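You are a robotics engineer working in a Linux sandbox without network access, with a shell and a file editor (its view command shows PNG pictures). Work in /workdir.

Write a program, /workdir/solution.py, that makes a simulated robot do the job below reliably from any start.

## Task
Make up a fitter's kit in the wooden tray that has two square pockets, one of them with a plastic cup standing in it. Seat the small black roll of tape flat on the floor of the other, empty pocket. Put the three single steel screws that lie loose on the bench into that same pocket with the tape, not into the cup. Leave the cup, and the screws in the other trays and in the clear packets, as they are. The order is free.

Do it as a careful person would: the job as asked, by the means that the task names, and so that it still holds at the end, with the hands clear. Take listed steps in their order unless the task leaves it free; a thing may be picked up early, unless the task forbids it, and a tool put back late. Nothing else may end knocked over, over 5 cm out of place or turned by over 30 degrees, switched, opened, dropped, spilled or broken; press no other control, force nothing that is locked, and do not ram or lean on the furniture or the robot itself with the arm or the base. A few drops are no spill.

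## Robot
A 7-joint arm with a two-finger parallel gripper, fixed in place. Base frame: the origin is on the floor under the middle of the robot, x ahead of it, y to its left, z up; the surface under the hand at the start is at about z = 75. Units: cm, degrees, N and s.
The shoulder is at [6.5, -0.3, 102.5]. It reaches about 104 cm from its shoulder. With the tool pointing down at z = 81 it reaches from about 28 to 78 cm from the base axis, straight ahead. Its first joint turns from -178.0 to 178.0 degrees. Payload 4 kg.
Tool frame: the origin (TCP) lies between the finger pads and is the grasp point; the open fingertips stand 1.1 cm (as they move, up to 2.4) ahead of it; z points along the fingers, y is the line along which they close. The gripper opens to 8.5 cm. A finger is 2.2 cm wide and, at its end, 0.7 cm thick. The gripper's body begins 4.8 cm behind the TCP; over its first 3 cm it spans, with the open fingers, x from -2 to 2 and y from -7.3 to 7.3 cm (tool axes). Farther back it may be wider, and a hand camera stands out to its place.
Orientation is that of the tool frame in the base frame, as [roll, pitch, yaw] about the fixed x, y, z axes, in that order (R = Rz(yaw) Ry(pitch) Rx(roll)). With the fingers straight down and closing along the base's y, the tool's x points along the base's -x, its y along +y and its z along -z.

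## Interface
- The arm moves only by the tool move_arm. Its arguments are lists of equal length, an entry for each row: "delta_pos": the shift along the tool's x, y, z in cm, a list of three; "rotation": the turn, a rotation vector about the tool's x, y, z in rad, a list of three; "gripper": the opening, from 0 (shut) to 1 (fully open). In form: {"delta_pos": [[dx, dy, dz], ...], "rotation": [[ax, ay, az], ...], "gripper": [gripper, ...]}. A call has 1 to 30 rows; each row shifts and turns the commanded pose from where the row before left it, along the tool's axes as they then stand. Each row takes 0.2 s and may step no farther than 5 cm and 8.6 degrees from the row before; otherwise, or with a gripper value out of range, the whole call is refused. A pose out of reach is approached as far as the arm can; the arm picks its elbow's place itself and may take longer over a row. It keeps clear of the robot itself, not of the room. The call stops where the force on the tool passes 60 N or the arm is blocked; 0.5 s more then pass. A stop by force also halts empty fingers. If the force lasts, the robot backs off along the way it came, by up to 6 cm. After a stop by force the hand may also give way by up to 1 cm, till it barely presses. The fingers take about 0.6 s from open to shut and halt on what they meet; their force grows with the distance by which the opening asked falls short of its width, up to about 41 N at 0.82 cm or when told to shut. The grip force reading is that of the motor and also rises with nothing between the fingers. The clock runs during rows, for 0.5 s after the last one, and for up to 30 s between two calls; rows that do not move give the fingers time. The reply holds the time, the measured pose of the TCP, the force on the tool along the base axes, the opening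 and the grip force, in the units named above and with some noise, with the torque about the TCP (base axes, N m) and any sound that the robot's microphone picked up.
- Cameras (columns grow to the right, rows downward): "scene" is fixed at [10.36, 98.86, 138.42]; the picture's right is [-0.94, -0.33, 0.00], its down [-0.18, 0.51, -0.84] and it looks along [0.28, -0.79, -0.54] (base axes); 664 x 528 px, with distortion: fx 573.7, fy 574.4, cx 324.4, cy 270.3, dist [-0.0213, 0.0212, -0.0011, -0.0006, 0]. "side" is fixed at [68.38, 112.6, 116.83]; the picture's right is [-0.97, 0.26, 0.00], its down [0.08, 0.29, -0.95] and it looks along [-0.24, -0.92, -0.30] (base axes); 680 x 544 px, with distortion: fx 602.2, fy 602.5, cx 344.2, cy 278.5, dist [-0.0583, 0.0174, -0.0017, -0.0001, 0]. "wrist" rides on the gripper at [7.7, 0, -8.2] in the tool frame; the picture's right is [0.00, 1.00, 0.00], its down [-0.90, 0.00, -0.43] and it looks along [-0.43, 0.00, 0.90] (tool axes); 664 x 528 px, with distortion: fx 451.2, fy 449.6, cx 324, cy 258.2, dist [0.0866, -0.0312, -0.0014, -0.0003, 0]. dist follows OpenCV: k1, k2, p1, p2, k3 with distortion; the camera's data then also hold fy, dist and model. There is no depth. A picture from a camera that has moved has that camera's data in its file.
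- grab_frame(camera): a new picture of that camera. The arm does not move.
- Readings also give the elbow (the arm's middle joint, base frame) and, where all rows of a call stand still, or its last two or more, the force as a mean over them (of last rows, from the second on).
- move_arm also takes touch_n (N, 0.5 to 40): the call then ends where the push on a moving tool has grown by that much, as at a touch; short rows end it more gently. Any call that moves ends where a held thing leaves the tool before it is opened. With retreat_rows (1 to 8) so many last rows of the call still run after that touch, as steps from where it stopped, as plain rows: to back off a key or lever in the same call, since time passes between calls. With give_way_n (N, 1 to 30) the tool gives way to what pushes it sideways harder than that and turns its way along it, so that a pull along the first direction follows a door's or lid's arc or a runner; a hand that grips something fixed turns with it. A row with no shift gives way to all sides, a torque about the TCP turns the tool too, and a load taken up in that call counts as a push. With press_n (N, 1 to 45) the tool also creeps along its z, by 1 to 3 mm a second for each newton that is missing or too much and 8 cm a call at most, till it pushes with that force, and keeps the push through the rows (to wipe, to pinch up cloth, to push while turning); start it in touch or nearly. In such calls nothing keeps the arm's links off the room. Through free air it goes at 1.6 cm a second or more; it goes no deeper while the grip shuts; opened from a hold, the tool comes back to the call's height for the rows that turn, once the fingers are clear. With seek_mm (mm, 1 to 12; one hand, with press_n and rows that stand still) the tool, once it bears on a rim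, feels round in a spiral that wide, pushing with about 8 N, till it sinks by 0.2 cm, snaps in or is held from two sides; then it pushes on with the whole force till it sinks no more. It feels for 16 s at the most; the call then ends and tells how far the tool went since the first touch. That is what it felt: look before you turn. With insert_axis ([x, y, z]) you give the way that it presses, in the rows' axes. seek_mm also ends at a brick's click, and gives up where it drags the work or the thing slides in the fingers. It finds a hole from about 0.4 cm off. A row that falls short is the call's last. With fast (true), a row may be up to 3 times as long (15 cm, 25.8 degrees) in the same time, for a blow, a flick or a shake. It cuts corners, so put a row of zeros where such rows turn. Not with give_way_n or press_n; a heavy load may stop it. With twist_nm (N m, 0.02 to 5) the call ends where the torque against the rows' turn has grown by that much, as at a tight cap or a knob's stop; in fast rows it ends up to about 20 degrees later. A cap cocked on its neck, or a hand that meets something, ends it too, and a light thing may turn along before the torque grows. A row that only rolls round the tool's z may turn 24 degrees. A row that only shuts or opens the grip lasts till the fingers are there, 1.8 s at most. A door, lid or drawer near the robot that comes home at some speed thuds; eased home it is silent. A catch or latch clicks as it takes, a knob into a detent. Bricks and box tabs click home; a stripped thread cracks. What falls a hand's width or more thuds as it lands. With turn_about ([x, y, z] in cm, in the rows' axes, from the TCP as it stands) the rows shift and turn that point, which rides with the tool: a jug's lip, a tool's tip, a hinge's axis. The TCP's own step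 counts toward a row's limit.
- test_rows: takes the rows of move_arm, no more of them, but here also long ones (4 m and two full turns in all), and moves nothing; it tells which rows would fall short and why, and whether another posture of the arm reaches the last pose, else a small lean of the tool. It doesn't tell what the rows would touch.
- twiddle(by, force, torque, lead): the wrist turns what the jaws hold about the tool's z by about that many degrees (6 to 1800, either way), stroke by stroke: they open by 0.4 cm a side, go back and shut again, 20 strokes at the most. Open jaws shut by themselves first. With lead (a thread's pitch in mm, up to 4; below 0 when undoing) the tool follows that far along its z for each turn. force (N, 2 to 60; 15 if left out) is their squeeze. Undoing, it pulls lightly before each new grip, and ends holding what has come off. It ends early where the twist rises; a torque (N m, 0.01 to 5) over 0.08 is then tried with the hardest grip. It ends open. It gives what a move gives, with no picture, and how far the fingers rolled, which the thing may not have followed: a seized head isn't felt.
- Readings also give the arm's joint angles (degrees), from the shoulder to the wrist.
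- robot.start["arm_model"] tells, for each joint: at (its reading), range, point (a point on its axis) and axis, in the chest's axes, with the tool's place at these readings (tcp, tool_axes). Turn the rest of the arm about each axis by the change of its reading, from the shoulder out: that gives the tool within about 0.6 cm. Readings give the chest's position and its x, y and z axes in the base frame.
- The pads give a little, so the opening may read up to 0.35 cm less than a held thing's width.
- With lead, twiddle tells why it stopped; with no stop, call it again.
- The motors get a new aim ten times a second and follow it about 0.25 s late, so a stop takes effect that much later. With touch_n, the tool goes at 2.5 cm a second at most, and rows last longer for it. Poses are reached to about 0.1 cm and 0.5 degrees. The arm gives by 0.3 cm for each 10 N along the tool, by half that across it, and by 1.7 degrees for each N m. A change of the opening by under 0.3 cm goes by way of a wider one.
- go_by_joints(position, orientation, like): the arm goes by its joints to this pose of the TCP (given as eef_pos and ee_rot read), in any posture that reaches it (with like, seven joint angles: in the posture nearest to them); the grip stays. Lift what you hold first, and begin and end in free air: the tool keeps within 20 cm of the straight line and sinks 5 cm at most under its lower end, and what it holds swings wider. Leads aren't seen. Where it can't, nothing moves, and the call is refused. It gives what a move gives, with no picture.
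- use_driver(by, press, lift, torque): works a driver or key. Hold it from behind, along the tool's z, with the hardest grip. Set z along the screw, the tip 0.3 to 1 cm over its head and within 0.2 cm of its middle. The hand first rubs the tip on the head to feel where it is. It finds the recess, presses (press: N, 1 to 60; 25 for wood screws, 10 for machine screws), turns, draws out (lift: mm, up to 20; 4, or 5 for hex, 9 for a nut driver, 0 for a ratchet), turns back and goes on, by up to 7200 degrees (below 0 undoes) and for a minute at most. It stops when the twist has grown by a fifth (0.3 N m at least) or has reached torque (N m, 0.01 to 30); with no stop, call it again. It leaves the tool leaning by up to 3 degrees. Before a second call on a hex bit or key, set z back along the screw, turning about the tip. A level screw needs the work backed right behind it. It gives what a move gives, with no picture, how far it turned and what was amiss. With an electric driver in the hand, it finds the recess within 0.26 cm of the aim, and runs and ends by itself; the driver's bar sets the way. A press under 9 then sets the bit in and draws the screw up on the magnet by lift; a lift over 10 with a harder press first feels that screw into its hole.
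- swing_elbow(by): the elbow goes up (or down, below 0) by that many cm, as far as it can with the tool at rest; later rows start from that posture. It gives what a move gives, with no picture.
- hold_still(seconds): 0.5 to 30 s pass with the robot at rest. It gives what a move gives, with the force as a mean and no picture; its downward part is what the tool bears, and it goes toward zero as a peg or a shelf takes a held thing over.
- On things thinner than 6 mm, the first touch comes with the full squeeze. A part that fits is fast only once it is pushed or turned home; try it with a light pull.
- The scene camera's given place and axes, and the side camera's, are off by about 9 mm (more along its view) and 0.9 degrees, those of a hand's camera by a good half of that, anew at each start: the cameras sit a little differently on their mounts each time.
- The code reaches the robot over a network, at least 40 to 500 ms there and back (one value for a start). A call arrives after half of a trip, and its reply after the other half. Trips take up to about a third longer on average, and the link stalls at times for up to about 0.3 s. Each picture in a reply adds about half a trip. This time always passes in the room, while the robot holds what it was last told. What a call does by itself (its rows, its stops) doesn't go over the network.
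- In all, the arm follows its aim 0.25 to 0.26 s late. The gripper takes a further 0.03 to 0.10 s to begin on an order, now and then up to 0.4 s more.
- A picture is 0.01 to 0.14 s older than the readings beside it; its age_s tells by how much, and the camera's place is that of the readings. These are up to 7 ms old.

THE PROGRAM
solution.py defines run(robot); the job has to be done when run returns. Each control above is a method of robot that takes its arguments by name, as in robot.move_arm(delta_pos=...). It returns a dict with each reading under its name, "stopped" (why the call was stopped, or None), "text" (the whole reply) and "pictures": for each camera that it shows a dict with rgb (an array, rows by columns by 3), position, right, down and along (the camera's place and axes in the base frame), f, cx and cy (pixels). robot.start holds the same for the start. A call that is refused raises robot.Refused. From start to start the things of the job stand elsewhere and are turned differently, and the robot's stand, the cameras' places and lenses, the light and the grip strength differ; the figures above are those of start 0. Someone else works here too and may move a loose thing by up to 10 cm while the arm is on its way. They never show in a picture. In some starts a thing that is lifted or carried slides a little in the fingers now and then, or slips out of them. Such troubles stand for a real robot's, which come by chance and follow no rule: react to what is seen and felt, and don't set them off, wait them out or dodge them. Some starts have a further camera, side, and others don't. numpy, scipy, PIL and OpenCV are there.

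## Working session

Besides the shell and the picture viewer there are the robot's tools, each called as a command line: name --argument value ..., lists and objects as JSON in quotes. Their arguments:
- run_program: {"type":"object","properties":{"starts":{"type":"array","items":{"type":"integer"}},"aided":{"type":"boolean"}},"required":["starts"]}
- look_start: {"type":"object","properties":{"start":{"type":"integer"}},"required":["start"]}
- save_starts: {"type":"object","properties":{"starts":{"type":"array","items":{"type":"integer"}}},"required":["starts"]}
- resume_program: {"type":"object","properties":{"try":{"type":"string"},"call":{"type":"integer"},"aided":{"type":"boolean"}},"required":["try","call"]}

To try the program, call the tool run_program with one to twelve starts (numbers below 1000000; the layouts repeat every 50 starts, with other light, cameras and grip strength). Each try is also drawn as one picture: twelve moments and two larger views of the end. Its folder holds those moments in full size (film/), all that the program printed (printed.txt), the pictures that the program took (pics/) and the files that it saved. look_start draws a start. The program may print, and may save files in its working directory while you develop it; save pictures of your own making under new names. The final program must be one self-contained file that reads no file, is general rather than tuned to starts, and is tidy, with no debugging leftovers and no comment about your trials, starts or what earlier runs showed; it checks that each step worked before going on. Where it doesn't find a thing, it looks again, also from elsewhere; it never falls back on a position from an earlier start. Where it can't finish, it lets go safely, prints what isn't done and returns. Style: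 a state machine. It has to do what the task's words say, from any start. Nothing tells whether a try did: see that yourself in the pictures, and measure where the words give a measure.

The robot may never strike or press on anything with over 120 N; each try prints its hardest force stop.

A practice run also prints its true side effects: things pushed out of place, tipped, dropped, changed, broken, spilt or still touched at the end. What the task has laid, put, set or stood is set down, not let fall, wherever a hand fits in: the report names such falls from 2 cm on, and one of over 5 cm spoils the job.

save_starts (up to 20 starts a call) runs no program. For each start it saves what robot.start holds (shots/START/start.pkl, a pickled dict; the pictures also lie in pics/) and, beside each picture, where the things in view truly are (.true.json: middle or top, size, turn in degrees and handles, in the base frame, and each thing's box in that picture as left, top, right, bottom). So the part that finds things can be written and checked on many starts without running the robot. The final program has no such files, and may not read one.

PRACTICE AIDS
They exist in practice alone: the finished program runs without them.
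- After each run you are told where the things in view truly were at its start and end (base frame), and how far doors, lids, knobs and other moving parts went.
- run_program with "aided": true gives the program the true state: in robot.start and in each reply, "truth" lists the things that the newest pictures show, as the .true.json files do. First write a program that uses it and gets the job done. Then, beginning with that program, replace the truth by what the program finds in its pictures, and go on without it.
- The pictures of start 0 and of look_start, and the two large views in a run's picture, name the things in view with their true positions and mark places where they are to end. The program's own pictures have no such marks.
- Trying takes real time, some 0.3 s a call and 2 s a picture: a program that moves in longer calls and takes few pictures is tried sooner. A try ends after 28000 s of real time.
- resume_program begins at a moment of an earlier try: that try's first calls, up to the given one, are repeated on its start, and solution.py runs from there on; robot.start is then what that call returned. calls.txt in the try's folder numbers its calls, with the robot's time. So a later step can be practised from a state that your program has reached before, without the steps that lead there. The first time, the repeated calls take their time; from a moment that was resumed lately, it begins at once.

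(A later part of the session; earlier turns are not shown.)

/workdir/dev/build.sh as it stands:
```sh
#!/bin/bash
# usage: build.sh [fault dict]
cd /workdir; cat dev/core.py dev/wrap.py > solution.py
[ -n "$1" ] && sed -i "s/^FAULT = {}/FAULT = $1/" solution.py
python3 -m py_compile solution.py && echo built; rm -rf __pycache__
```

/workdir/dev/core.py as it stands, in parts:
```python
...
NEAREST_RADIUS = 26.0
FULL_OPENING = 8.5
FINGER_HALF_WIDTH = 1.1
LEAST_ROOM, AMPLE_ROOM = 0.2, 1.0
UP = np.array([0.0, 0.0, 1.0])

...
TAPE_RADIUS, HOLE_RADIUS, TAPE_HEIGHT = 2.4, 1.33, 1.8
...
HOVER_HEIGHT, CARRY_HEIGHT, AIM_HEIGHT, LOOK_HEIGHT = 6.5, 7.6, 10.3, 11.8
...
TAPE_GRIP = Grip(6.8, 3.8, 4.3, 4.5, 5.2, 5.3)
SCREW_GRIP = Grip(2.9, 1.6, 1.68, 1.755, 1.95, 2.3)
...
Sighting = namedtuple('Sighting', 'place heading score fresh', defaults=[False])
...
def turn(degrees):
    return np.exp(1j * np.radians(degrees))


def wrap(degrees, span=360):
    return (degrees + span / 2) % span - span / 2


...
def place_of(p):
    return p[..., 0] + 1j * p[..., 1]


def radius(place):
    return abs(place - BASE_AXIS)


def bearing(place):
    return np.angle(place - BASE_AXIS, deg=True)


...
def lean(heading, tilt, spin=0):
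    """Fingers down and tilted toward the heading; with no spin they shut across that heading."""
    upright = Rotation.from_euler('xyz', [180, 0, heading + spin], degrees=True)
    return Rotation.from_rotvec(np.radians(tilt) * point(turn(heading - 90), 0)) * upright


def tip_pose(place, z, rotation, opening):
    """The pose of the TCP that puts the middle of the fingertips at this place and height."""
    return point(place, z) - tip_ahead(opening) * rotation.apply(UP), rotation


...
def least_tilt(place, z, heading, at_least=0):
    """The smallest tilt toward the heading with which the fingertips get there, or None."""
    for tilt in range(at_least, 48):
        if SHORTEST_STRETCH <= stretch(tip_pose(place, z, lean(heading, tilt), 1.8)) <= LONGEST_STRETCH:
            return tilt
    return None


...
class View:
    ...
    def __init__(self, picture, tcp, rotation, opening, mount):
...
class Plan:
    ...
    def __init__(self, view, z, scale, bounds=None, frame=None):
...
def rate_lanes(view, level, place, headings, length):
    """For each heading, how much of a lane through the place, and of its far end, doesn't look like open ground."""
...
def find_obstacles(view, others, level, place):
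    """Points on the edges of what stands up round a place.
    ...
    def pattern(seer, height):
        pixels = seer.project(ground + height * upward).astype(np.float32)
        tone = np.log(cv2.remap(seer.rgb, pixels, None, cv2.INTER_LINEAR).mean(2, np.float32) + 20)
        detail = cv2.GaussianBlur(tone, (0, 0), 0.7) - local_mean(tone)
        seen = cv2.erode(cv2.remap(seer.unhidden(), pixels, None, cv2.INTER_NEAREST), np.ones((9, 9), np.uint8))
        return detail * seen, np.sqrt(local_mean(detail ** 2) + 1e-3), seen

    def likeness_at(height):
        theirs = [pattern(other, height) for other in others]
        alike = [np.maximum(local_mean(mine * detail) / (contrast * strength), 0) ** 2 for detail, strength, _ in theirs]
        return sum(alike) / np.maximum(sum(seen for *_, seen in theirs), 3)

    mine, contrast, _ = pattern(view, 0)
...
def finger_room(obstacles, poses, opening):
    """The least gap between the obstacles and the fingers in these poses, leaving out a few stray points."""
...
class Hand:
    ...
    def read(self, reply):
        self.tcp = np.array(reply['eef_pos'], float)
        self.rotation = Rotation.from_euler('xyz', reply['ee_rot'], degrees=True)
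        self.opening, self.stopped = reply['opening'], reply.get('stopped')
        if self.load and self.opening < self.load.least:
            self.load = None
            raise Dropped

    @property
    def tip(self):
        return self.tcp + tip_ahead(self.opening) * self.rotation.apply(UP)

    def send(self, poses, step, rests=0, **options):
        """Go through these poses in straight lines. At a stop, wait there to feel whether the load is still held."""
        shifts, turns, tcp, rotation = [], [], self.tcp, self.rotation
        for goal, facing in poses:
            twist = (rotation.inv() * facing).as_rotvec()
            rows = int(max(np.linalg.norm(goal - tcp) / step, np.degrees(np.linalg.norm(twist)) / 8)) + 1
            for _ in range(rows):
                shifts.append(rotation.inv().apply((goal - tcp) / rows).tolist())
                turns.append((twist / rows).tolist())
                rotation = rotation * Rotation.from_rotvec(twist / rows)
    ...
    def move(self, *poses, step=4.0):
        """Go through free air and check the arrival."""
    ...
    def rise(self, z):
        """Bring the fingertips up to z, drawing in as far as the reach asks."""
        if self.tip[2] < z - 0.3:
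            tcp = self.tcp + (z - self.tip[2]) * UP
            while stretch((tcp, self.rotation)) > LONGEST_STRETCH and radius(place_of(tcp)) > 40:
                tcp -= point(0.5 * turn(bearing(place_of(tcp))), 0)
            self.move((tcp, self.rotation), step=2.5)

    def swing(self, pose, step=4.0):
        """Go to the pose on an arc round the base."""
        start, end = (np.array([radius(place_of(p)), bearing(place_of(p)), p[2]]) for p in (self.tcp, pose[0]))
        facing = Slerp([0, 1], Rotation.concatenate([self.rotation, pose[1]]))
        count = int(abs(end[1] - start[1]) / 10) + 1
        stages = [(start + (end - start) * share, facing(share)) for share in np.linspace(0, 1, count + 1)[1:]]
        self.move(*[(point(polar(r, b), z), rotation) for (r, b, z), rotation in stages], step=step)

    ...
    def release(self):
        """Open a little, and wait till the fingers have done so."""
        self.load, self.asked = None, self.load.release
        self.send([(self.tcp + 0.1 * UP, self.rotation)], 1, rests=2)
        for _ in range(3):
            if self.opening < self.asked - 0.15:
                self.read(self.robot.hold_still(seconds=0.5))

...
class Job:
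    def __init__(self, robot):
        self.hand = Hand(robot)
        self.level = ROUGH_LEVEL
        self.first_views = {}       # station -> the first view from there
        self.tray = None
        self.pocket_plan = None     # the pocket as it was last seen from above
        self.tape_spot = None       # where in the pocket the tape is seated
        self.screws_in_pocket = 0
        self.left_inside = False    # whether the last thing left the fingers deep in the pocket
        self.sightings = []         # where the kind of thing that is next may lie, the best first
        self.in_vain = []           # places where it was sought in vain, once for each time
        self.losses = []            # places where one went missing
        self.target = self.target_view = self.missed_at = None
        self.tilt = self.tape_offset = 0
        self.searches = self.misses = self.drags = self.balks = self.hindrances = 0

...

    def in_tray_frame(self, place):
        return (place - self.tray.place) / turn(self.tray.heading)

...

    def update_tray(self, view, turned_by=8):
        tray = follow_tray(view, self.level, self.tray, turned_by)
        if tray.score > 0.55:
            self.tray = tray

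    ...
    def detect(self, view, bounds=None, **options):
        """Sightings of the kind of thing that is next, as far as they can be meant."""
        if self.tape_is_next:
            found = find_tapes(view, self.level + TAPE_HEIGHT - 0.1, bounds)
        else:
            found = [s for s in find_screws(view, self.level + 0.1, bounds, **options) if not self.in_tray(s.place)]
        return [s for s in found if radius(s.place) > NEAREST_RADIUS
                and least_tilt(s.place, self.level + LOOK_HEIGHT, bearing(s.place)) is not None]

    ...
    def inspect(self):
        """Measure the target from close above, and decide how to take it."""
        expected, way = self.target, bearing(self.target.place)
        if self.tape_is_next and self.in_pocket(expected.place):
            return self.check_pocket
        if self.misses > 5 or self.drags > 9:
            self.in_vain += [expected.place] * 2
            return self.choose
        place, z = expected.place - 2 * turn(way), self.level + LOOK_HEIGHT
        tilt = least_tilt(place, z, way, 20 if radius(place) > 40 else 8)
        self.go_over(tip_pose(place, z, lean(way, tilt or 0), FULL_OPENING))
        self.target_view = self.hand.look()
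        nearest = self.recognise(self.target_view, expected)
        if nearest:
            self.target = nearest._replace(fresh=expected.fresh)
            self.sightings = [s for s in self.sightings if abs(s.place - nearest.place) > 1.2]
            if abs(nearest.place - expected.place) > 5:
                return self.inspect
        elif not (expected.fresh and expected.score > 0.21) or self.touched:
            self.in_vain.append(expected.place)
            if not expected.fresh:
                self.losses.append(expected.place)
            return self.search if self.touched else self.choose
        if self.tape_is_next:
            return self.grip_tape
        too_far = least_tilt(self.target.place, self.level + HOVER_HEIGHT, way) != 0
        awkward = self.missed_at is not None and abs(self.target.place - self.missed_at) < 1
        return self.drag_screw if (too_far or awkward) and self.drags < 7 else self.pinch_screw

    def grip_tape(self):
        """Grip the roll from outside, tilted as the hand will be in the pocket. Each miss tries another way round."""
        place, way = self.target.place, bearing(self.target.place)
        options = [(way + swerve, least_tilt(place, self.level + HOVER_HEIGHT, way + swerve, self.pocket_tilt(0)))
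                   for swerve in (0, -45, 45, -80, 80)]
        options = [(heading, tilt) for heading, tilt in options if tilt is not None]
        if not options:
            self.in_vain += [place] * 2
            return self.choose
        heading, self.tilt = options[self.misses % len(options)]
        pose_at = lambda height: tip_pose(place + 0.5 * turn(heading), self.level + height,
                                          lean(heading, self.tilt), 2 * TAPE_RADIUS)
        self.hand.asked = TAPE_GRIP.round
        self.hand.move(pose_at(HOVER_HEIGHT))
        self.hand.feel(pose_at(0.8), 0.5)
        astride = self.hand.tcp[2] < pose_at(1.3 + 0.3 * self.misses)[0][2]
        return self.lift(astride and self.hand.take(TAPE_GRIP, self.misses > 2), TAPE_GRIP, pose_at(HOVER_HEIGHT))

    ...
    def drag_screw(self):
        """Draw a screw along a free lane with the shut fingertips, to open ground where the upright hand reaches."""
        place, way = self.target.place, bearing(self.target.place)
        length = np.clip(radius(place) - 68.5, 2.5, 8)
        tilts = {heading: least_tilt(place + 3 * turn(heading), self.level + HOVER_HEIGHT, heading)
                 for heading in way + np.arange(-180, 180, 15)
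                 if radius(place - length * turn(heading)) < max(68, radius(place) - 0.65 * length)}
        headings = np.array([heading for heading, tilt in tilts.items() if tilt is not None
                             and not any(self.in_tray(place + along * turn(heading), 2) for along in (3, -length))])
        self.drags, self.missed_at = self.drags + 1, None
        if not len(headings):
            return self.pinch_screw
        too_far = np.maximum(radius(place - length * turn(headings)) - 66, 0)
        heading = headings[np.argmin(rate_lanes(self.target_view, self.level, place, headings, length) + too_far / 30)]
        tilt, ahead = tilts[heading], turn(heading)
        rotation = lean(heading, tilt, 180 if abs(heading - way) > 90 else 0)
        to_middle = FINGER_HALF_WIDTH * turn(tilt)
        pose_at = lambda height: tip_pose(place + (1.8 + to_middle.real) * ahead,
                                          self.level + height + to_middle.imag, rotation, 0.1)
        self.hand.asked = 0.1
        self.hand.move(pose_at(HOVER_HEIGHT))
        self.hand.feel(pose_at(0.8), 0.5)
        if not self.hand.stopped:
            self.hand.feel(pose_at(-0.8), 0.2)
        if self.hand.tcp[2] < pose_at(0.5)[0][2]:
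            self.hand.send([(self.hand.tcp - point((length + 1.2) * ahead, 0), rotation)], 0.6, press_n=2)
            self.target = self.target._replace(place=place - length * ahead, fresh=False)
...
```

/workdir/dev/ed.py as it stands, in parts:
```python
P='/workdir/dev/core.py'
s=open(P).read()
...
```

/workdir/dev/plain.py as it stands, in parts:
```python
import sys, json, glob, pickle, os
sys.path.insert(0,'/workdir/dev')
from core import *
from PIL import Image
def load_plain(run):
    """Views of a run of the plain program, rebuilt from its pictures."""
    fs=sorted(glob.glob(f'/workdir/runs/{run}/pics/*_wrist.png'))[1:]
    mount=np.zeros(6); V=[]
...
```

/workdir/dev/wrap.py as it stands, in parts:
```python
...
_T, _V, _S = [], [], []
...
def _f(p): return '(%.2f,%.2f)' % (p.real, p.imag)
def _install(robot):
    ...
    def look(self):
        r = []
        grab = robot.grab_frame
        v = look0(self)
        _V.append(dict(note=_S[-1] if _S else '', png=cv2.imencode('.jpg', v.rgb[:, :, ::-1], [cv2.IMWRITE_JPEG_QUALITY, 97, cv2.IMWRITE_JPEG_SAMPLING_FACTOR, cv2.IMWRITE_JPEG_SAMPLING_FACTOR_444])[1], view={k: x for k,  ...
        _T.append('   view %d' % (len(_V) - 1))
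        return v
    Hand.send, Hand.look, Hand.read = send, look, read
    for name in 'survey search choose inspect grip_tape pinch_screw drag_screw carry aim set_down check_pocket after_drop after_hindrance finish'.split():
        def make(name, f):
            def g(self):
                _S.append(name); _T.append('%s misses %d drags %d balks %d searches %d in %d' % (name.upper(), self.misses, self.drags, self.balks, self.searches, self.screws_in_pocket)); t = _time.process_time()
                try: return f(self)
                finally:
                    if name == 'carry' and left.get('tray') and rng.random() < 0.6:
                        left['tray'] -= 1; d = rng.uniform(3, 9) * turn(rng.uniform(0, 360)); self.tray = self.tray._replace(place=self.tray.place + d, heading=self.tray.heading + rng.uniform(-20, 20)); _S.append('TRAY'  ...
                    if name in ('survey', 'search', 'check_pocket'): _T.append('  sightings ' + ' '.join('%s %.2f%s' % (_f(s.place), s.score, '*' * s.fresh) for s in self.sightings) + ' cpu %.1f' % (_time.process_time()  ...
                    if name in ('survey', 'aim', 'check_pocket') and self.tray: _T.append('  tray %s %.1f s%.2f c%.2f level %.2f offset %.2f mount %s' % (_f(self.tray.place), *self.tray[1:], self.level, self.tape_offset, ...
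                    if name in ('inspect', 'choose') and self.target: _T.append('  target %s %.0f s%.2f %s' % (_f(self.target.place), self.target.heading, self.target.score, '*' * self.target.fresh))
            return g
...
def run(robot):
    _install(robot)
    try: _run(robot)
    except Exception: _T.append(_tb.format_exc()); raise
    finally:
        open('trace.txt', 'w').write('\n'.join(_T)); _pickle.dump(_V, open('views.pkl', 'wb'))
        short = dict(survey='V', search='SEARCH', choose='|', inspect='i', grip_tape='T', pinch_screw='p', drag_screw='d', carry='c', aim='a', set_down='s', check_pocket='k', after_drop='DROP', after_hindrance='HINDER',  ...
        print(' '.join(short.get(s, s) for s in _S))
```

View /tmp/room.png

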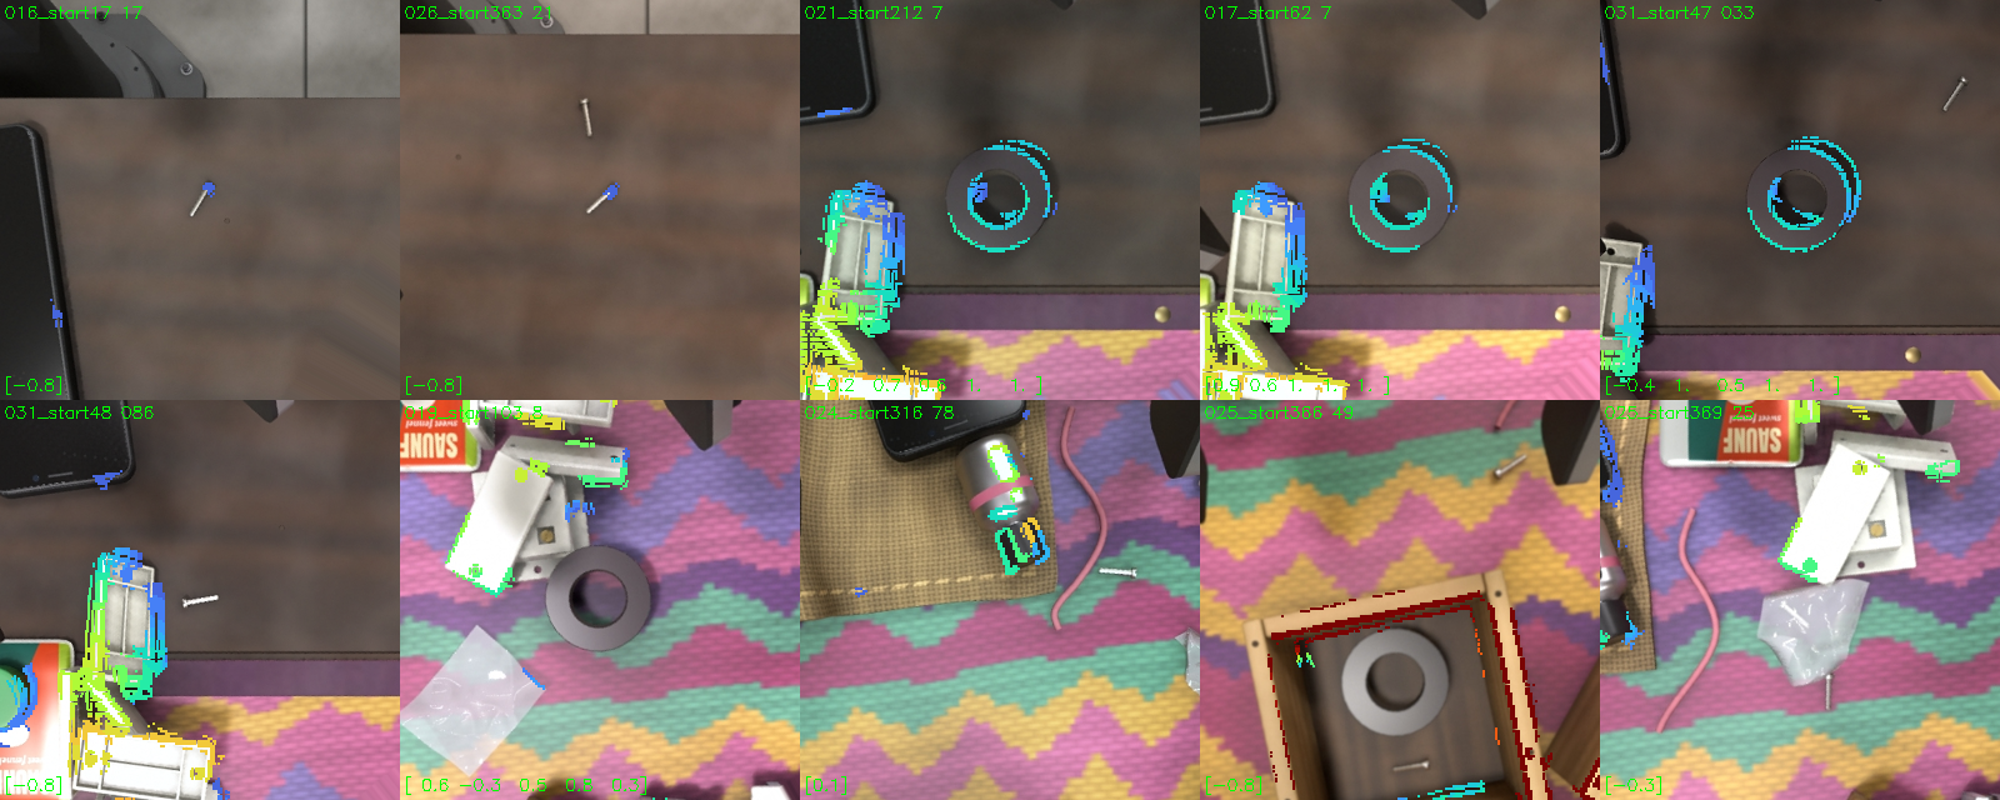

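```bash
cd /workdir; python3 - <<'E'
s=open('dev/core.py').read()
def rep(a,b):
    global s
    assert s.count(a)==1,(s.count(a),a)
    s=s.replace(a,b)
rep("LEAST_ROOM, AMPLE_ROOM = 0.2, 1.0\nUP = np.array","LEAST_ROOM, AMPLE_ROOM = 0.2, 0.7\nUP = np.array")
rep("""        theirs = [pattern(other, height) for other in others]
        alike = [np.maximum(local_mean(mine * detail) / (contrast * strength), 0) ** 2 for detail, strength, _ in theirs]
        return sum(alike) / np.maximum(sum(seen for *_, seen in theirs), 3)
""","""        theirs = [pattern(other, height) for other in others]
        alike = [local_mean(mine * detail) / (contrast * strength) for detail, strength, _ in theirs]
        return np.sum(np.maximum(alike, 0) ** 2, 0) / np.maximum(sum(seen for *_, seen in theirs), 3)
""")
rep("""        self.target = self.target_view = self.missed_at = None
""","""        self.target = self.target_view = self.missed_at = None
        self.obstacles = None       # points on what stands up round the target
""")
rep("""    def update_tray(self, view""","""    def pinch_room(self, place, heading):
        \"\"\"The room that the fingers have at the ends of a screw that lies so.\"\"\"
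        pose = tip_pose(place, self.level - 0.2, lean(heading + 90, 0), SCREW_GRIP.round)
        return finger_room(self.obstacles, [pose], SCREW_GRIP.round)

    def drag_pose(self, heading, tilt, along, height):
        \"\"\"The shut fingertips, with the edge that draws the target so far beyond it along the heading.\"\"\"
        place, to_middle = self.target.place, FINGER_HALF_WIDTH * turn(tilt)
        rotation = lean(heading, tilt, 180 if abs(heading - bearing(place)) > 90 else 0)
        return tip_pose(place + (along + to_middle.real) * turn(heading), self.level + height + to_middle.imag,
                        rotation, SHUT)

    def lane_crowding(self, heading, tilt, length):
        \"\"\"How much room the fingers lack along a lane and, which counts for less, for a pinch at its end.\"\"\"
        stages = [(2.4, 2)] + [(along, -0.2) for along in np.linspace(2.4, 0.6 - length, 6)]
        on_the_way = finger_room(self.obstacles, [self.drag_pose(heading, tilt, *stage) for stage in stages], SHUT)
        at_the_end = min(self.pinch_room(self.target.place - length * turn(heading), lie) for lie in (0, 45, 90, 135))
        return (AMPLE_ROOM - on_the_way) + 0.2 * (AMPLE_ROOM - at_the_end)

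    def update_tray(self, view""")
rep("FULL_OPENING = 8.5\n","SHUT, FULL_OPENING = 0.1, 8.5\n")
rep("""        if self.tape_is_next:
            return self.grip_tape
        too_far = least_tilt(self.target.place, self.level + HOVER_HEIGHT, way) != 0
        awkward = self.missed_at is not None and abs(self.target.place - self.missed_at) < 1
        return self.drag_screw if (too_far or awkward) and self.drags < 7 else self.pinch_screw
""","""        return self.size_up

    def size_up(self):
        \"\"\"See what stands round the target, and decide how to take it.\"\"\"
        place, own_size = self.target.place, TAPE_RADIUS + 1 if self.tape_is_next else 1.3
        points = find_obstacles(self.target_view, self.first_views.values(), self.level, place)
        self.obstacles = points[np.abs(place_of(points) - place) > own_size]
        if self.tape_is_next:
            return self.grip_tape
        too_far = least_tilt(place, self.level + HOVER_HEIGHT, bearing(place)) != 0
        awkward = self.missed_at is not None and abs(place - self.missed_at) < 1
        return self.drag_screw if (too_far or awkward or self.cramped) and self.drags < 7 else self.pinch_screw
""")
rep('"""Measure the target from close above, and decide how to take it."""','"""Measure the target from close above."""')
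rep("""    def in_tray_frame(self, place):""","""    @property
    def cramped(self):
        \"\"\"Whether a finger would touch something else if the target screw were pinched where it lies.\"\"\"
        return self.pinch_room(self.target.place, self.target.heading) < LEAST_ROOM

    def in_tray_frame(self, place):""")
rep("""        \"\"\"Grip the roll from outside, tilted as the hand will be in the pocket. Each miss tries another way round.\"\"\"
        place, way = self.target.place, bearing(self.target.place)
""","""        \"\"\"Grip the roll from outside, tilted as the hand will be in the pocket.

        The ways round with the most room come first, and each miss tries another.
        \"\"\"
        place, way = self.target.place, bearing(self.target.place)

        def pose_for(heading, tilt, height):
            return tip_pose(place + 0.5 * turn(heading), self.level + height, lean(heading, tilt), 2 * TAPE_RADIUS)

        def room(option):
            return finger_room(self.obstacles, [pose_for(*option, height) for height in (0.8, 2, 3)], TAPE_GRIP.round)

""")
rep("""        options = [(heading, tilt) for heading, tilt in options if tilt is not None]
        if not options:
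            self.in_vain += [place] * 2
            return self.choose
        heading, self.tilt = options[self.misses % len(options)]
        pose_at = lambda height: tip_pose(place + 0.5 * turn(heading), self.level + height,
                                          lean(heading, self.tilt), 2 * TAPE_RADIUS)
""","""        options = sorted([(heading, tilt) for heading, tilt in options if tilt is not None], key=room, reverse=True)
        if not options:
            self.in_vain += [place] * 2
            return self.choose
        options = [option for option in options if room(option) > LEAST_ROOM] or options
        heading, self.tilt = options[self.misses % len(options)]
        pose_at = lambda height: pose_for(heading, self.tilt, height)
""")
rep("length = np.clip(radius(place) - 68.5, 2.5, 8)","length = np.clip(radius(place) - 68.5, 4 if self.cramped else 2.5, 8)")
a=s.index("        too_far = np.maximum(radius(place - length"); b=s.index("        self.hand.move(pose_at(HOVER_HEIGHT))",a)
s=s[:a]+"""        too_far = np.maximum(radius(place - length * turn(headings)) - 66, 0)
        crowding = np.array([self.lane_crowding(heading, tilts[heading], length) for heading in headings])
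        strangeness = rate_lanes(self.target_view, self.level, place, headings, length)
        heading = headings[np.argmin(strangeness + crowding + too_far / 30)]
        ahead, pose_at = turn(heading), lambda height: self.drag_pose(heading, tilts[heading], 1.8, height)
        rotation, self.hand.asked = pose_at(0)[1], SHUT
"""+s[b:]
open('dev/core.py','w').write(s)
w=open('dev/wrap.py').read()
w=w.replace("'survey search choose inspect grip_tape","'survey search choose inspect size_up grip_tape").replace("inspect='i',","inspect='i', size_up='',")
w=w.replace("                    if name in ('inspect', 'choose')","                    if name == 'size_up': _T.append('  obstacles %d room %.2f' % (len(self.obstacles), self.pinch_room(self.target.place, self.target.heading)))\n                    if name in ('inspect', 'choose')")
open('dev/wrap.py','w').write(w)
E
awk 'length>120' dev/core.py; sed -n '/def drag_screw/,/def release_spot/p' dev/core.py
python3 - <<'E'
import sys,pickle; sys.path.insert(0,'/workdir/dev')
from plain import *
V,level=load_plain('031_start48'); v=[x for x in V if x.name=='086'][0]
J=Job.__new__(Job); J.level=level; J.first_views=dict(enumerate(V[:7])); J.target_view=v; J.tape_spot=0j; J.missed_at=None; J.drags=0
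J.target=Sighting(44.4+30.9j,100,1)
print(J.size_up().__name__)
H=np.arange(-180,180,15)+bearing(J.target.place)
r=rate_lanes(v,level,J.target.place,H,4)
for h,x in zip(H,r): print('%5.0f strange %.2f crowd %.2f'%(wrap(h),x,J.lane_crowding(h,0,4)))
E
```

```text
    def drag_screw(self):
        """Draw a screw along a free lane with the shut fingertips, to open ground where the upright hand reaches."""
        place, way = self.target.place, bearing(self.target.place)
        length = np.clip(radius(place) - 68.5, 4 if self.cramped else 2.5, 8)
        tilts = {heading: least_tilt(place + 3 * turn(heading), self.level + HOVER_HEIGHT, heading)
                 for heading in way + np.arange(-180, 180, 15)
                 if radius(place - length * turn(heading)) < max(68, radius(place) - 0.65 * length)}
        headings = np.array([heading for heading, tilt in tilts.items() if tilt is not None
                             and not any(self.in_tray(place + along * turn(heading), 2) for along in (3, -length))])
        self.drags, self.missed_at = self.drags + 1, None
        if not len(headings):
            return self.pinch_screw
        too_far = np.maximum(radius(place - length * turn(headings)) - 66, 0)
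        crowding = np.array([self.lane_crowding(heading, tilts[heading], length) for heading in headings])
        strangeness = rate_lanes(self.target_view, self.level, place, headings, length)
        heading = headings[np.argmin(strangeness + crowding + too_far / 30)]
        ahead, pose_at = turn(heading), lambda height: self.drag_pose(heading, tilts[heading], 1.8, height)
        rotation, self.hand.asked = pose_at(0)[1], SHUT
        self.hand.move(pose_at(HOVER_HEIGHT))
        self.hand.feel(pose_at(0.8), 0.5)
        if not self.hand.stopped:
            self.hand.feel(pose_at(-0.8), 0.2)
        if self.hand.tcp[2] < pose_at(0.5)[0][2]:
            self.hand.send([(self.hand.tcp - point((length + 1.2) * ahead, 0), rotation)], 0.6, press_n=2)
            self.target = self.target._replace(place=place - length * ahead, fresh=False)
        else:
            self.drags += 3
        self.hand.move((self.hand.tcp + point(0.6 * ahead, 2), rotation), step=1.5)
        return self.inspect

    def release_spot(self):
drag_screw
 -141 strange 1.08 crowd 1.06
 -126 strange 0.70 crowd 1.50
 -111 strange 0.64 crowd 1.67
  -96 strange 0.64 crowd 1.64
  -81 strange 0.55 crowd 1.70
  -66 strange 0.52 crowd 1.70
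  -51 strange 0.47 crowd 1.76
  -36 strange 0.45 crowd 1.77
  -21 strange 0.45 crowd 1.71
   -6 strange 0.45 crowd 0.88
    9 strange 0.35 crowd 0.29
   24 strange 0.68 crowd 0.58
   39 strange 1.26 crowd 1.11
   54 strange 1.93 crowd 1.53
   69 strange 2.39 crowd 1.86
   84 strange 2.95 crowd 1.97
   99 strange 3.31 crowd 2.05
  114 strange 3.78 crowd 2.05
  129 strange 4.23 crowd 2.07
  144 strange 3.59 crowd 1.89
  159 strange 2.86 crowd 1.67
  174 strange 2.09 crowd 1.22
 -171 strange 1.59 crowd 0.55
 -156 strange 1.44 crowd 0.52
```

```bash
cd /workdir; python3 - <<'E'
s=open('dev/core.py').read()
a="        return (AMPLE_ROOM - on_the_way) + 0.2 * (AMPLE_ROOM - at_the_end)\n"
assert a in s
s=s.replace(a,"        return 2 * (AMPLE_ROOM - on_the_way) ** 2 + 0.2 * (AMPLE_ROOM - at_the_end)\n")
open('dev/core.py','w').write(s)
w=open('dev/wrap.py').read()
a="    for name in 'survey search"
w=w.replace(a,'''    carry0 = Job.carry
    def carry(self):
        if not (left.get('plant') and self.hand.load is SCREW_GRIP): return carry0(self)
        left['plant'] -= 1; h = self.hand
        d = self.tray.place - (81.5 + 12.7j); shift = complex(5 * round(d.real / 5), 5 * round(d.imag / 5))
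        spot = [complex(rng.uniform(42.5, 45.5), rng.uniform(30.4, 31.3)), complex(rng.uniform(28.5, 33), rng.uniform(32.2, 33.2)), complex(rng.uniform(39.6, 40.6), rng.uniform(26, 28))][left['plant']]
        z = [1.7, 0.9, 0.9][left['plant']]
        way = bearing(spot + shift); lie = [90, 90, 0][left['plant']] + rng.uniform(-45, 45); R = lean(way, 0, wrap(lie + 90 - way, 180))
        h.swing(tip_pose(spot + shift, self.level + 6.5, R, h.opening), 3.4); h.move(tip_pose(spot + shift, self.level + z, R, h.opening), step=1.5)
        h.release(); h.rise(self.level + 8); _S.append('PLANT' + _f(spot + shift) + '%.0f' % lie)
        if left['plant']: return self.choose
        Job.__init__(self, robot); self.hand = h
        return self.survey
    Job.carry = carry
'''+a,1)
open('dev/wrap.py','w').write(w)
E
bash dev/build.sh
```

```text
built
```

run_program --starts '[98,148,198]'

```text
start 98: the program ran to its end; ended at 248 s after 120 calls; force stops 0; side effects: none; picture: runs/032_start98/film.png
truly, at the start (base frame, cm): black insulating tape middle [33.3, 46.7, 75.9], turned -99.0 degrees; screw middle [37.6, 48.2, 75.2], turned -96.0 degrees; screw middle [23.2, 43.5, 75.2], turned 66.0 degrees; screw middle [44.4, 30.9, 75.2], turned -80.0 degrees; earbud case lid middle [39.9, 13.2, 77.4], turned to -0.0 degrees (shut 0.0, open 100.0); earbud case middle [39.9, 13.3, 76.0], turned -42.0 degrees; green bottle cap middle [49.1, 21.2, 76.2], turned -90.0 degrees; blanking plate middle [45.4, 27.4, 76.8], turned 180.0 degrees; blanking plate middle [50.6, 25.0, 76.5], turned -180.0 degrees; black phone middle [49.9, 10.1, 75.9], turned -71.0 degrees; fennel sachet middle [50.5, 21.1, 75.4], its own corners [[46.4, 24.6, 75.4],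 [46.4, 17.6, 75.4], [54.5, 17.6, 75.4], [54.5, 24.6, 75.4]], 100% lying open; blanking plate middle [51.8, 28.5, 78.2], turned -97.0 degrees; blanking plate middle [50.3, 27.7, 76.6], turned 37.0 degrees; spare phone middle [31.4, 23.2, 75.5], turned -82.0 degrees; blanking plate middle [57.6, 26.1, 77.4], turned 152.0 degrees; blanking plate middle [54.2, 28.9, 76.4], turned -97.0 degrees
truly, at the end (base frame, cm): black insulating tape middle [80.2, 12.3, 76.6], turned -147.0 degrees; divided wooden tray near part top [81.5, 12.6, 75.7], turned 11.0 degrees; screw middle [84.2, 13.2, 75.9], turned -81.0 degrees; screw middle [83.3, 13.2, 75.9], turned -95.0 degrees; screw middle [84.8, 13.6, 75.9], turned -64.0 degrees; divided wooden tray middle [85.7, 13.5, 77.9], turned 11.0 degrees; plastic cup middle [90.4, 14.4, 79.5], turned -90.0 degrees; screw tray middle [79.8, 27.7, 77.9], turned -29.0 degrees; oil bottle cap middle [62.4, 15.5, 76.6], turned 111.0 degrees; clear wrapper middle [66.0, 24.4, 75.6], its own corners [[62.2, 24.5, 75.6], [66.6, 20.7, 76.4], [69.8, 24.1, 75.3], [65.3, 28.0, 76.2]], 100% lying open; small oil bottle middle [60.3, 14.6, 76.5], turned 111.0 degrees; blanking plate middle [98.3, 17.4, 76.5], turned 32.0 degrees; pink string middle [62.2, 19.1, 75.4]; blanking plate middle [100.5, 10.8, 76.1], turned 149.0 degrees; blanking plate middle [100.4, 15.3, 75.5], turned 8.0 degrees; piano switch rocker middle [72.5, 34.2, 76.6], turned to -0.0 degrees (shut 0.0, open 10.0)
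truly, parts that move: earbud case lid turns from 0 (shut) to 100 (open) degrees: -0 at the start, -0 to -0 on the way, -0 at the end; piano switch rocker turns from 0 (shut) to 10 (open) degrees: 0 at the start, 0 to 0 on the way, 0 at the end; piano switch rocker turns from 0 (shut) to 10 (open) degrees: 0 at the start, 0 to 0 on the way, 0 at the end; piano switch rocker turns from 0 (shut) to 10 (open) degrees: -0 at the start, -0 to -0 on the way, -0 at the end; piano switch rocker turns from 0 (shut) to 10 (open) degrees: -0 at the start, -0 to -0 on the way, -0 at the end
V | i  T c a s k | i  p c a s k | i  d i  p c a s k | i  p c a s k | .

start 148: the program ran to its end; ended at 278 s after 120 calls; force stops 0; side effects: none; picture: runs/032_start148/film.png
truly, at the start (base frame, cm): black insulating tape middle [33.3, 46.7, 75.9], turned -99.0 degrees; divided wooden tray near part top [81.5, 12.7, 75.7], turned 11.0 degrees; screw middle [37.6, 48.2, 75.2], turned -96.0 degrees; screw middle [23.2, 43.5, 75.2], turned 66.0 degrees; screw middle [44.4, 30.9, 75.2], turned -80.0 degrees; spare phone middle [31.4, 23.2, 75.5], turned -82.0 degrees; blanking plate middle [45.4, 27.4, 76.8], turned 180.0 degrees; blanking plate middle [51.8, 28.5, 78.2], turned -97.0 degrees; blanking plate middle [50.3, 27.7, 76.6], turned 37.0 degrees; earbud case lid middle [39.9, 13.2, 77.4], turned to -0.0 degrees (shut 0.0, open 100.0); blanking plate middle [50.6, 25.0, 76.5], turned -180.0 degrees; green bottle cap middle [49.1, 21.2, 76.2], turned -90.0 degrees; earbud case middle [39.9, 13.3, 76.0], turned -42.0 degrees; blanking plate middle [54.2, 28.9, 76.4], turned -97.0 degrees; fennel sachet middle [50.5, 21.1, 75.4], its own corners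 [[46.4, 24.6, 75.4], [46.4, 17.6, 75.4], [54.5, 17.6, 75.4], [54.5, 24.6, 75.4]], 100% lying open; blanking plate middle [57.6, 26.1, 77.4], turned 152.0 degrees
truly, at the end (base frame, cm): black insulating tape middle [80.0, 12.0, 76.6], turned -135.0 degrees; divided wooden tray near part top [81.5, 12.3, 75.7], turned 12.0 degrees; screw middle [84.6, 13.1, 75.9], turned -69.0 degrees; screw middle [83.6, 12.9, 75.9], turned -84.0 degrees; screw middle [84.1, 12.9, 75.9], turned -77.0 degrees; divided wooden tray middle [85.7, 13.3, 77.9], turned 12.0 degrees; plastic cup middle [90.3, 14.3, 79.5], turned -89.0 degrees; screw tray middle [79.8, 27.7, 77.9], turned -29.0 degrees; oil bottle cap middle [62.4, 15.5, 76.6], turned 111.0 degrees; clear wrapper middle [66.0, 24.4, 75.6], its own corners [[62.2, 24.5, 75.6], [66.6, 20.7, 76.4], [69.8, 24.1, 75.3], [65.3, 28.0, 76.2]], 100% lying open; blanking plate middle [98.3, 17.4, 76.5], turned 32.0 degrees; small oil bottle middle [60.3, 14.6, 76.5], turned 111.0 degrees; pink string middle [62.2, 19.1, 75.4]; blanking plate middle [100.5, 10.8, 76.1], turned 149.0 degrees; blanking plate middle [100.4, 15.3, 75.5], turned 8.0 degrees; blanking plate middle [102.4, 13.2, 76.5], turned -32.0 degrees
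truly, parts that move: earbud case lid turns from 0 (shut) to 100 (open) degrees: -0 at the start, -0 to -0 on the way, -0 at the end; piano switch rocker turns from 0 (shut) to 10 (open) degrees: 0 at the start, 0 to 0 on the way, 0 at the end; piano switch rocker turns from 0 (shut) to 10 (open) degrees: 0 at the start, 0 to 0 on the way, 0 at the end; piano switch rocker turns from 0 (shut) to 10 (open) degrees: 0 at the start, 0 to 0 on the way, 0 at the end
V | i  T c a s k | i  p c a s k | i  d i  p c a s k | i  p c a s k | .

start 198: the program ran to its end; ended at 314 s after 175 calls; force stops 0; side effects: none; picture: runs/032_start198/film.png
truly, at the start (base frame, cm): black insulating tape middle [33.3, 46.7, 75.9], turned -99.0 degrees; screw middle [37.6, 48.2, 75.2], turned -96.0 degrees; screw middle [23.2, 43.5, 75.2], turned 66.0 degrees; screw middle [44.4, 30.9, 75.2], turned -80.0 degrees; spare phone middle [31.4, 23.2, 75.5], turned -82.0 degrees; blanking plate middle [45.4, 27.4, 76.8], turned 180.0 degrees; blanking plate middle [51.8, 28.5, 78.2], turned -97.0 degrees; blanking plate middle [50.3, 27.7, 76.6], turned 37.0 degrees; earbud case lid middle [39.9, 13.2, 77.4], turned to -0.0 degrees (shut 0.0, open 100.0); blanking plate middle [50.6, 25.0, 76.5], turned -180.0 degrees; green bottle cap middle [49.1, 21.2, 76.2], turned -90.0 degrees; earbud case middle [39.9, 13.3, 76.0], turned -42.0 degrees; blanking plate middle [54.2, 28.9, 76.4], turned -97.0 degrees; fennel sachet middle [50.5, 21.1, 75.4], its own corners [[46.4, 24.6, 75.4], [46.4, 17.6, 75.4], [54.5, 17.6, 75.4], [54.5, 24.6, 75.4]], 100% lying open; blanking plate middle [57.6, 26.1, 77.4], turned 152.0 degrees; socket insert middle [57.1,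 27.2, 76.0], turned 7.0 degrees
truly, at the end (base frame, cm): black insulating tape middle [80.0, 12.2, 76.6], turned -134.0 degrees; divided wooden tray near part top [81.4, 12.8, 75.7], turned 11.0 degrees; screw middle [84.3, 13.5, 75.9], turned -78.0 degrees; screw middle [84.0, 13.5, 76.2], turned -82.0 degrees; screw middle [83.7, 13.3, 75.9], turned -83.0 degrees; divided wooden tray middle [85.7, 13.6, 77.9], turned 11.0 degrees; plastic cup middle [90.4, 14.5, 79.5], turned -90.0 degrees; screw tray middle [79.8, 27.7, 77.9], turned -29.0 degrees; oil bottle cap middle [62.4, 15.5, 76.6], turned 111.0 degrees; clear wrapper middle [66.0, 24.4, 75.6], its own corners [[62.2, 24.5, 75.6], [66.6, 20.7, 76.4], [69.8, 24.1, 75.3], [65.3, 28.0, 76.2]], 100% lying open; blanking plate middle [98.3, 17.4, 76.5], turned 32.0 degrees; small oil bottle middle [60.3, 14.6, 76.5], turned 111.0 degrees; pink string middle [62.2, 19.1, 75.4]; blanking plate middle [100.5, 10.8, 76.1], turned 149.0 degrees; blanking plate middle [100.4, 15.3, 75.5], turned 8.0 degrees; piano switch rocker middle [72.5, 34.2, 76.6], turned to -0.0 degrees (shut 0.0, open 10.0)
truly, parts that move: earbud case lid turns from 0 (shut) to 100 (open) degrees: -0 at the start, -0 to -0 on the way, -0 at the end; piano switch rocker turns from 0 (shut) to 10 (open) degrees: 0 at the start, 0 to 0 on the way, 0 at the end; piano switch rocker turns from 0 (shut) to 10 (open) degrees: 0 at the start, 0 to 0 on the way, 0 at the end; piano switch rocker turns from 0 (shut) to 10 (open) degrees: -0 at the start, -0 to -0 on the way, -0 at the end
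V | i  T c DROP i | SEARCH | i  T c a s k | i  p c a s k | i  d i  d i  d i  p c a s k | i  p c a s k | .
```

```bash
cd /workdir; for s in 98 148 198; do echo == $s; grep -A9 -B3 "^DRAG" runs/032_start$s/trace.txt | grep -v "^INSPECT\|view\|^SIZE" | cut -c1-110 | sed 's/ j \[.*//' ; done; bash dev/build.sh "dict(plant=3)"
```

```text
== 98
  target (44.43,30.95) 99 s0.48 
  obstacles 2038 room -0.39
DRAG_SCREW misses 0 drags 0 balks 0 searches 0 in 1
   t151 tip [47.19 31.45 81.6 ] err 0.20 F [0.3, 0.1, -0.7] open 0.01/30N
   t154 tip [47.27 31.47 76.18] err 0.15 F [0.2, 0.3, 0.5] open 0.01/30N
   t157 tip [47.28 31.35 75.17] err 0.72 F [-0.7, 0.0, 0.5] open 0.01/30N
   t159 tip [42.08 30.59 74.97] err 0.21 F [0.5, 0.2, 1.3] open 0.01/31N
   t160 tip [42.66 30.47 76.82] err 0.26 F [-0.6, -0.2, -0.3] open 0.01/30N
   t162 tip [42.56 30.69 85.76] err 0.32 F [0.0, -0.2, -0.3] open 0.01/30N
   t164 tip [39.05 28.91 87.04] err 0.13 F [0.1, 0.7, 0.3] open 8.50/0N
== 148
  target (44.39,30.87) 100 s0.49 
  obstacles 1958 room -0.77
DRAG_SCREW misses 0 drags 0 balks 0 searches 0 in 1
   t170 tip [47.25 31.47 81.7 ] err 0.16 F [0.2, 0.5, 0.2] open 0.01/33N
   t174 tip [47.26 31.36 76.01] err 0.06 F [0.5, -0.6, 0.4] open 0.01/33N
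   t176 tip [47.3  31.31 75.17] err 0.80 F [-0.2, 0.5, -1.1] open 0.01/33N
   t179 tip [42.15 30.49 74.98] err 0.19 F [0.4, -0.6, 2.9] open 0.01/33N
   t180 tip [42.79 30.56 76.85] err 0.14 F [-0.2, 0.1, -0.3] open 0.01/33N
   t182 tip [42.73 30.6  85.45] err 0.08 F [-0.5, 0.3, 0.1] open 0.01/33N
   t184 tip [38.99 28.92 87.01] err 0.08 F [0.5, -0.2, -0.2] open 8.47/0N
== 198
  target (44.49,30.94) 101 s0.52 
  obstacles 2133 room -0.78
DRAG_SCREW misses 0 drags 0 balks 0 searches 0 in 1
   t196 tip [47.21 31.25 81.56] err 0.21 F [0.4, 0.3, 0.2] open 0.00/20N
   t199 tip [47.32 31.37 75.96] err 0.05 F [-0.2, -0.4, -0.6] open 0.00/21N
   t201 tip [47.25 31.43 75.17] err 0.83 F [-0.8, -1.0, 0.5] open 0.00/20N
   t204 tip [42.19 30.57 74.99] err 0.20 F [1.2, -1.0, 3.5] open 0.00/18N
   t204 tip [42.71 30.66 76.9 ] err 0.12 F [-0.1, 0.3, -0.1] open 0.00/21N
   t206 tip [42.79 30.74 85.49] err 0.12 F [0.0, 0.9, -0.2] open 0.00/21N
   t208 tip [39.02 28.87 86.95] err 0.15 F [0.5, -1.3, -0.6] open 8.47/0N
  target (40.78,30.33) 93 s0.44 
  obstacles 1861 room 0.14
DRAG_SCREW misses 0 drags 1 balks 0 searches 0 in 1
   t212 tip [38.18 29.15 81.61] err 0.12 F [0.0, 0.0, -0.5] open 0.01/20N
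   t215 tip [38.23 28.99 75.87] err 0.11 F [0.6, 0.4, -0.1] open 0.01/20N
   t217 tip [38.19 29.05 74.96] err 0.61 F [0.4, 0.2, 1.1] open 0.01/20N
   t219 tip [42.86 31.36 74.96] err 0.03 F [-1.2, -0.7, 3.0] open 0.01/21N
   t220 tip [42.26 31.01 76.91] err 0.11 F [-0.2, 0.6, -0.3] open 0.01/20N
   t222 tip [42.15 31.12 85.29] err 0.22 F [0.6, 0.7, -0.1] open 0.01/20N
   t223 tip [43.01 30.76 87.1 ] err 0.23 F [-0.2, 0.1, 0.1] open 8.54/0N
  target (44.13,31.91) 122 s0.49 
  obstacles 2032 room 0.08
DRAG_SCREW misses 0 drags 2 balks 0 searches 0 in 1
   t227 tip [46.94 32.37 81.66] err 0.07 F [-1.2, 0.1, -0.6] open 0.03/21N
   t230 tip [47.   32.42 75.85] err 0.09 F [0.6, -1.0, -0.3] open 0.03/21N
   t232 tip [46.98 32.45 75.16] err 0.82 F [-0.6, -1.3, 0.3] open 0.03/21N
   t234 tip [41.95 31.53 74.94] err 0.23 F [1.2, 0.5, 3.0] open 0.03/21N
   t235 tip [42.52 31.68 76.84] err 0.11 F [0.0, -0.8, 0.5] open 0.03/21N
   t237 tip [42.68 31.65 85.47] err 0.17 F [0.2, -0.2, 1.0] open 0.03/21N
   t238 tip [38.61 29.85 86.94] err 0.11 F [0.3, -0.2, -0.9] open 8.45/0N
built
```

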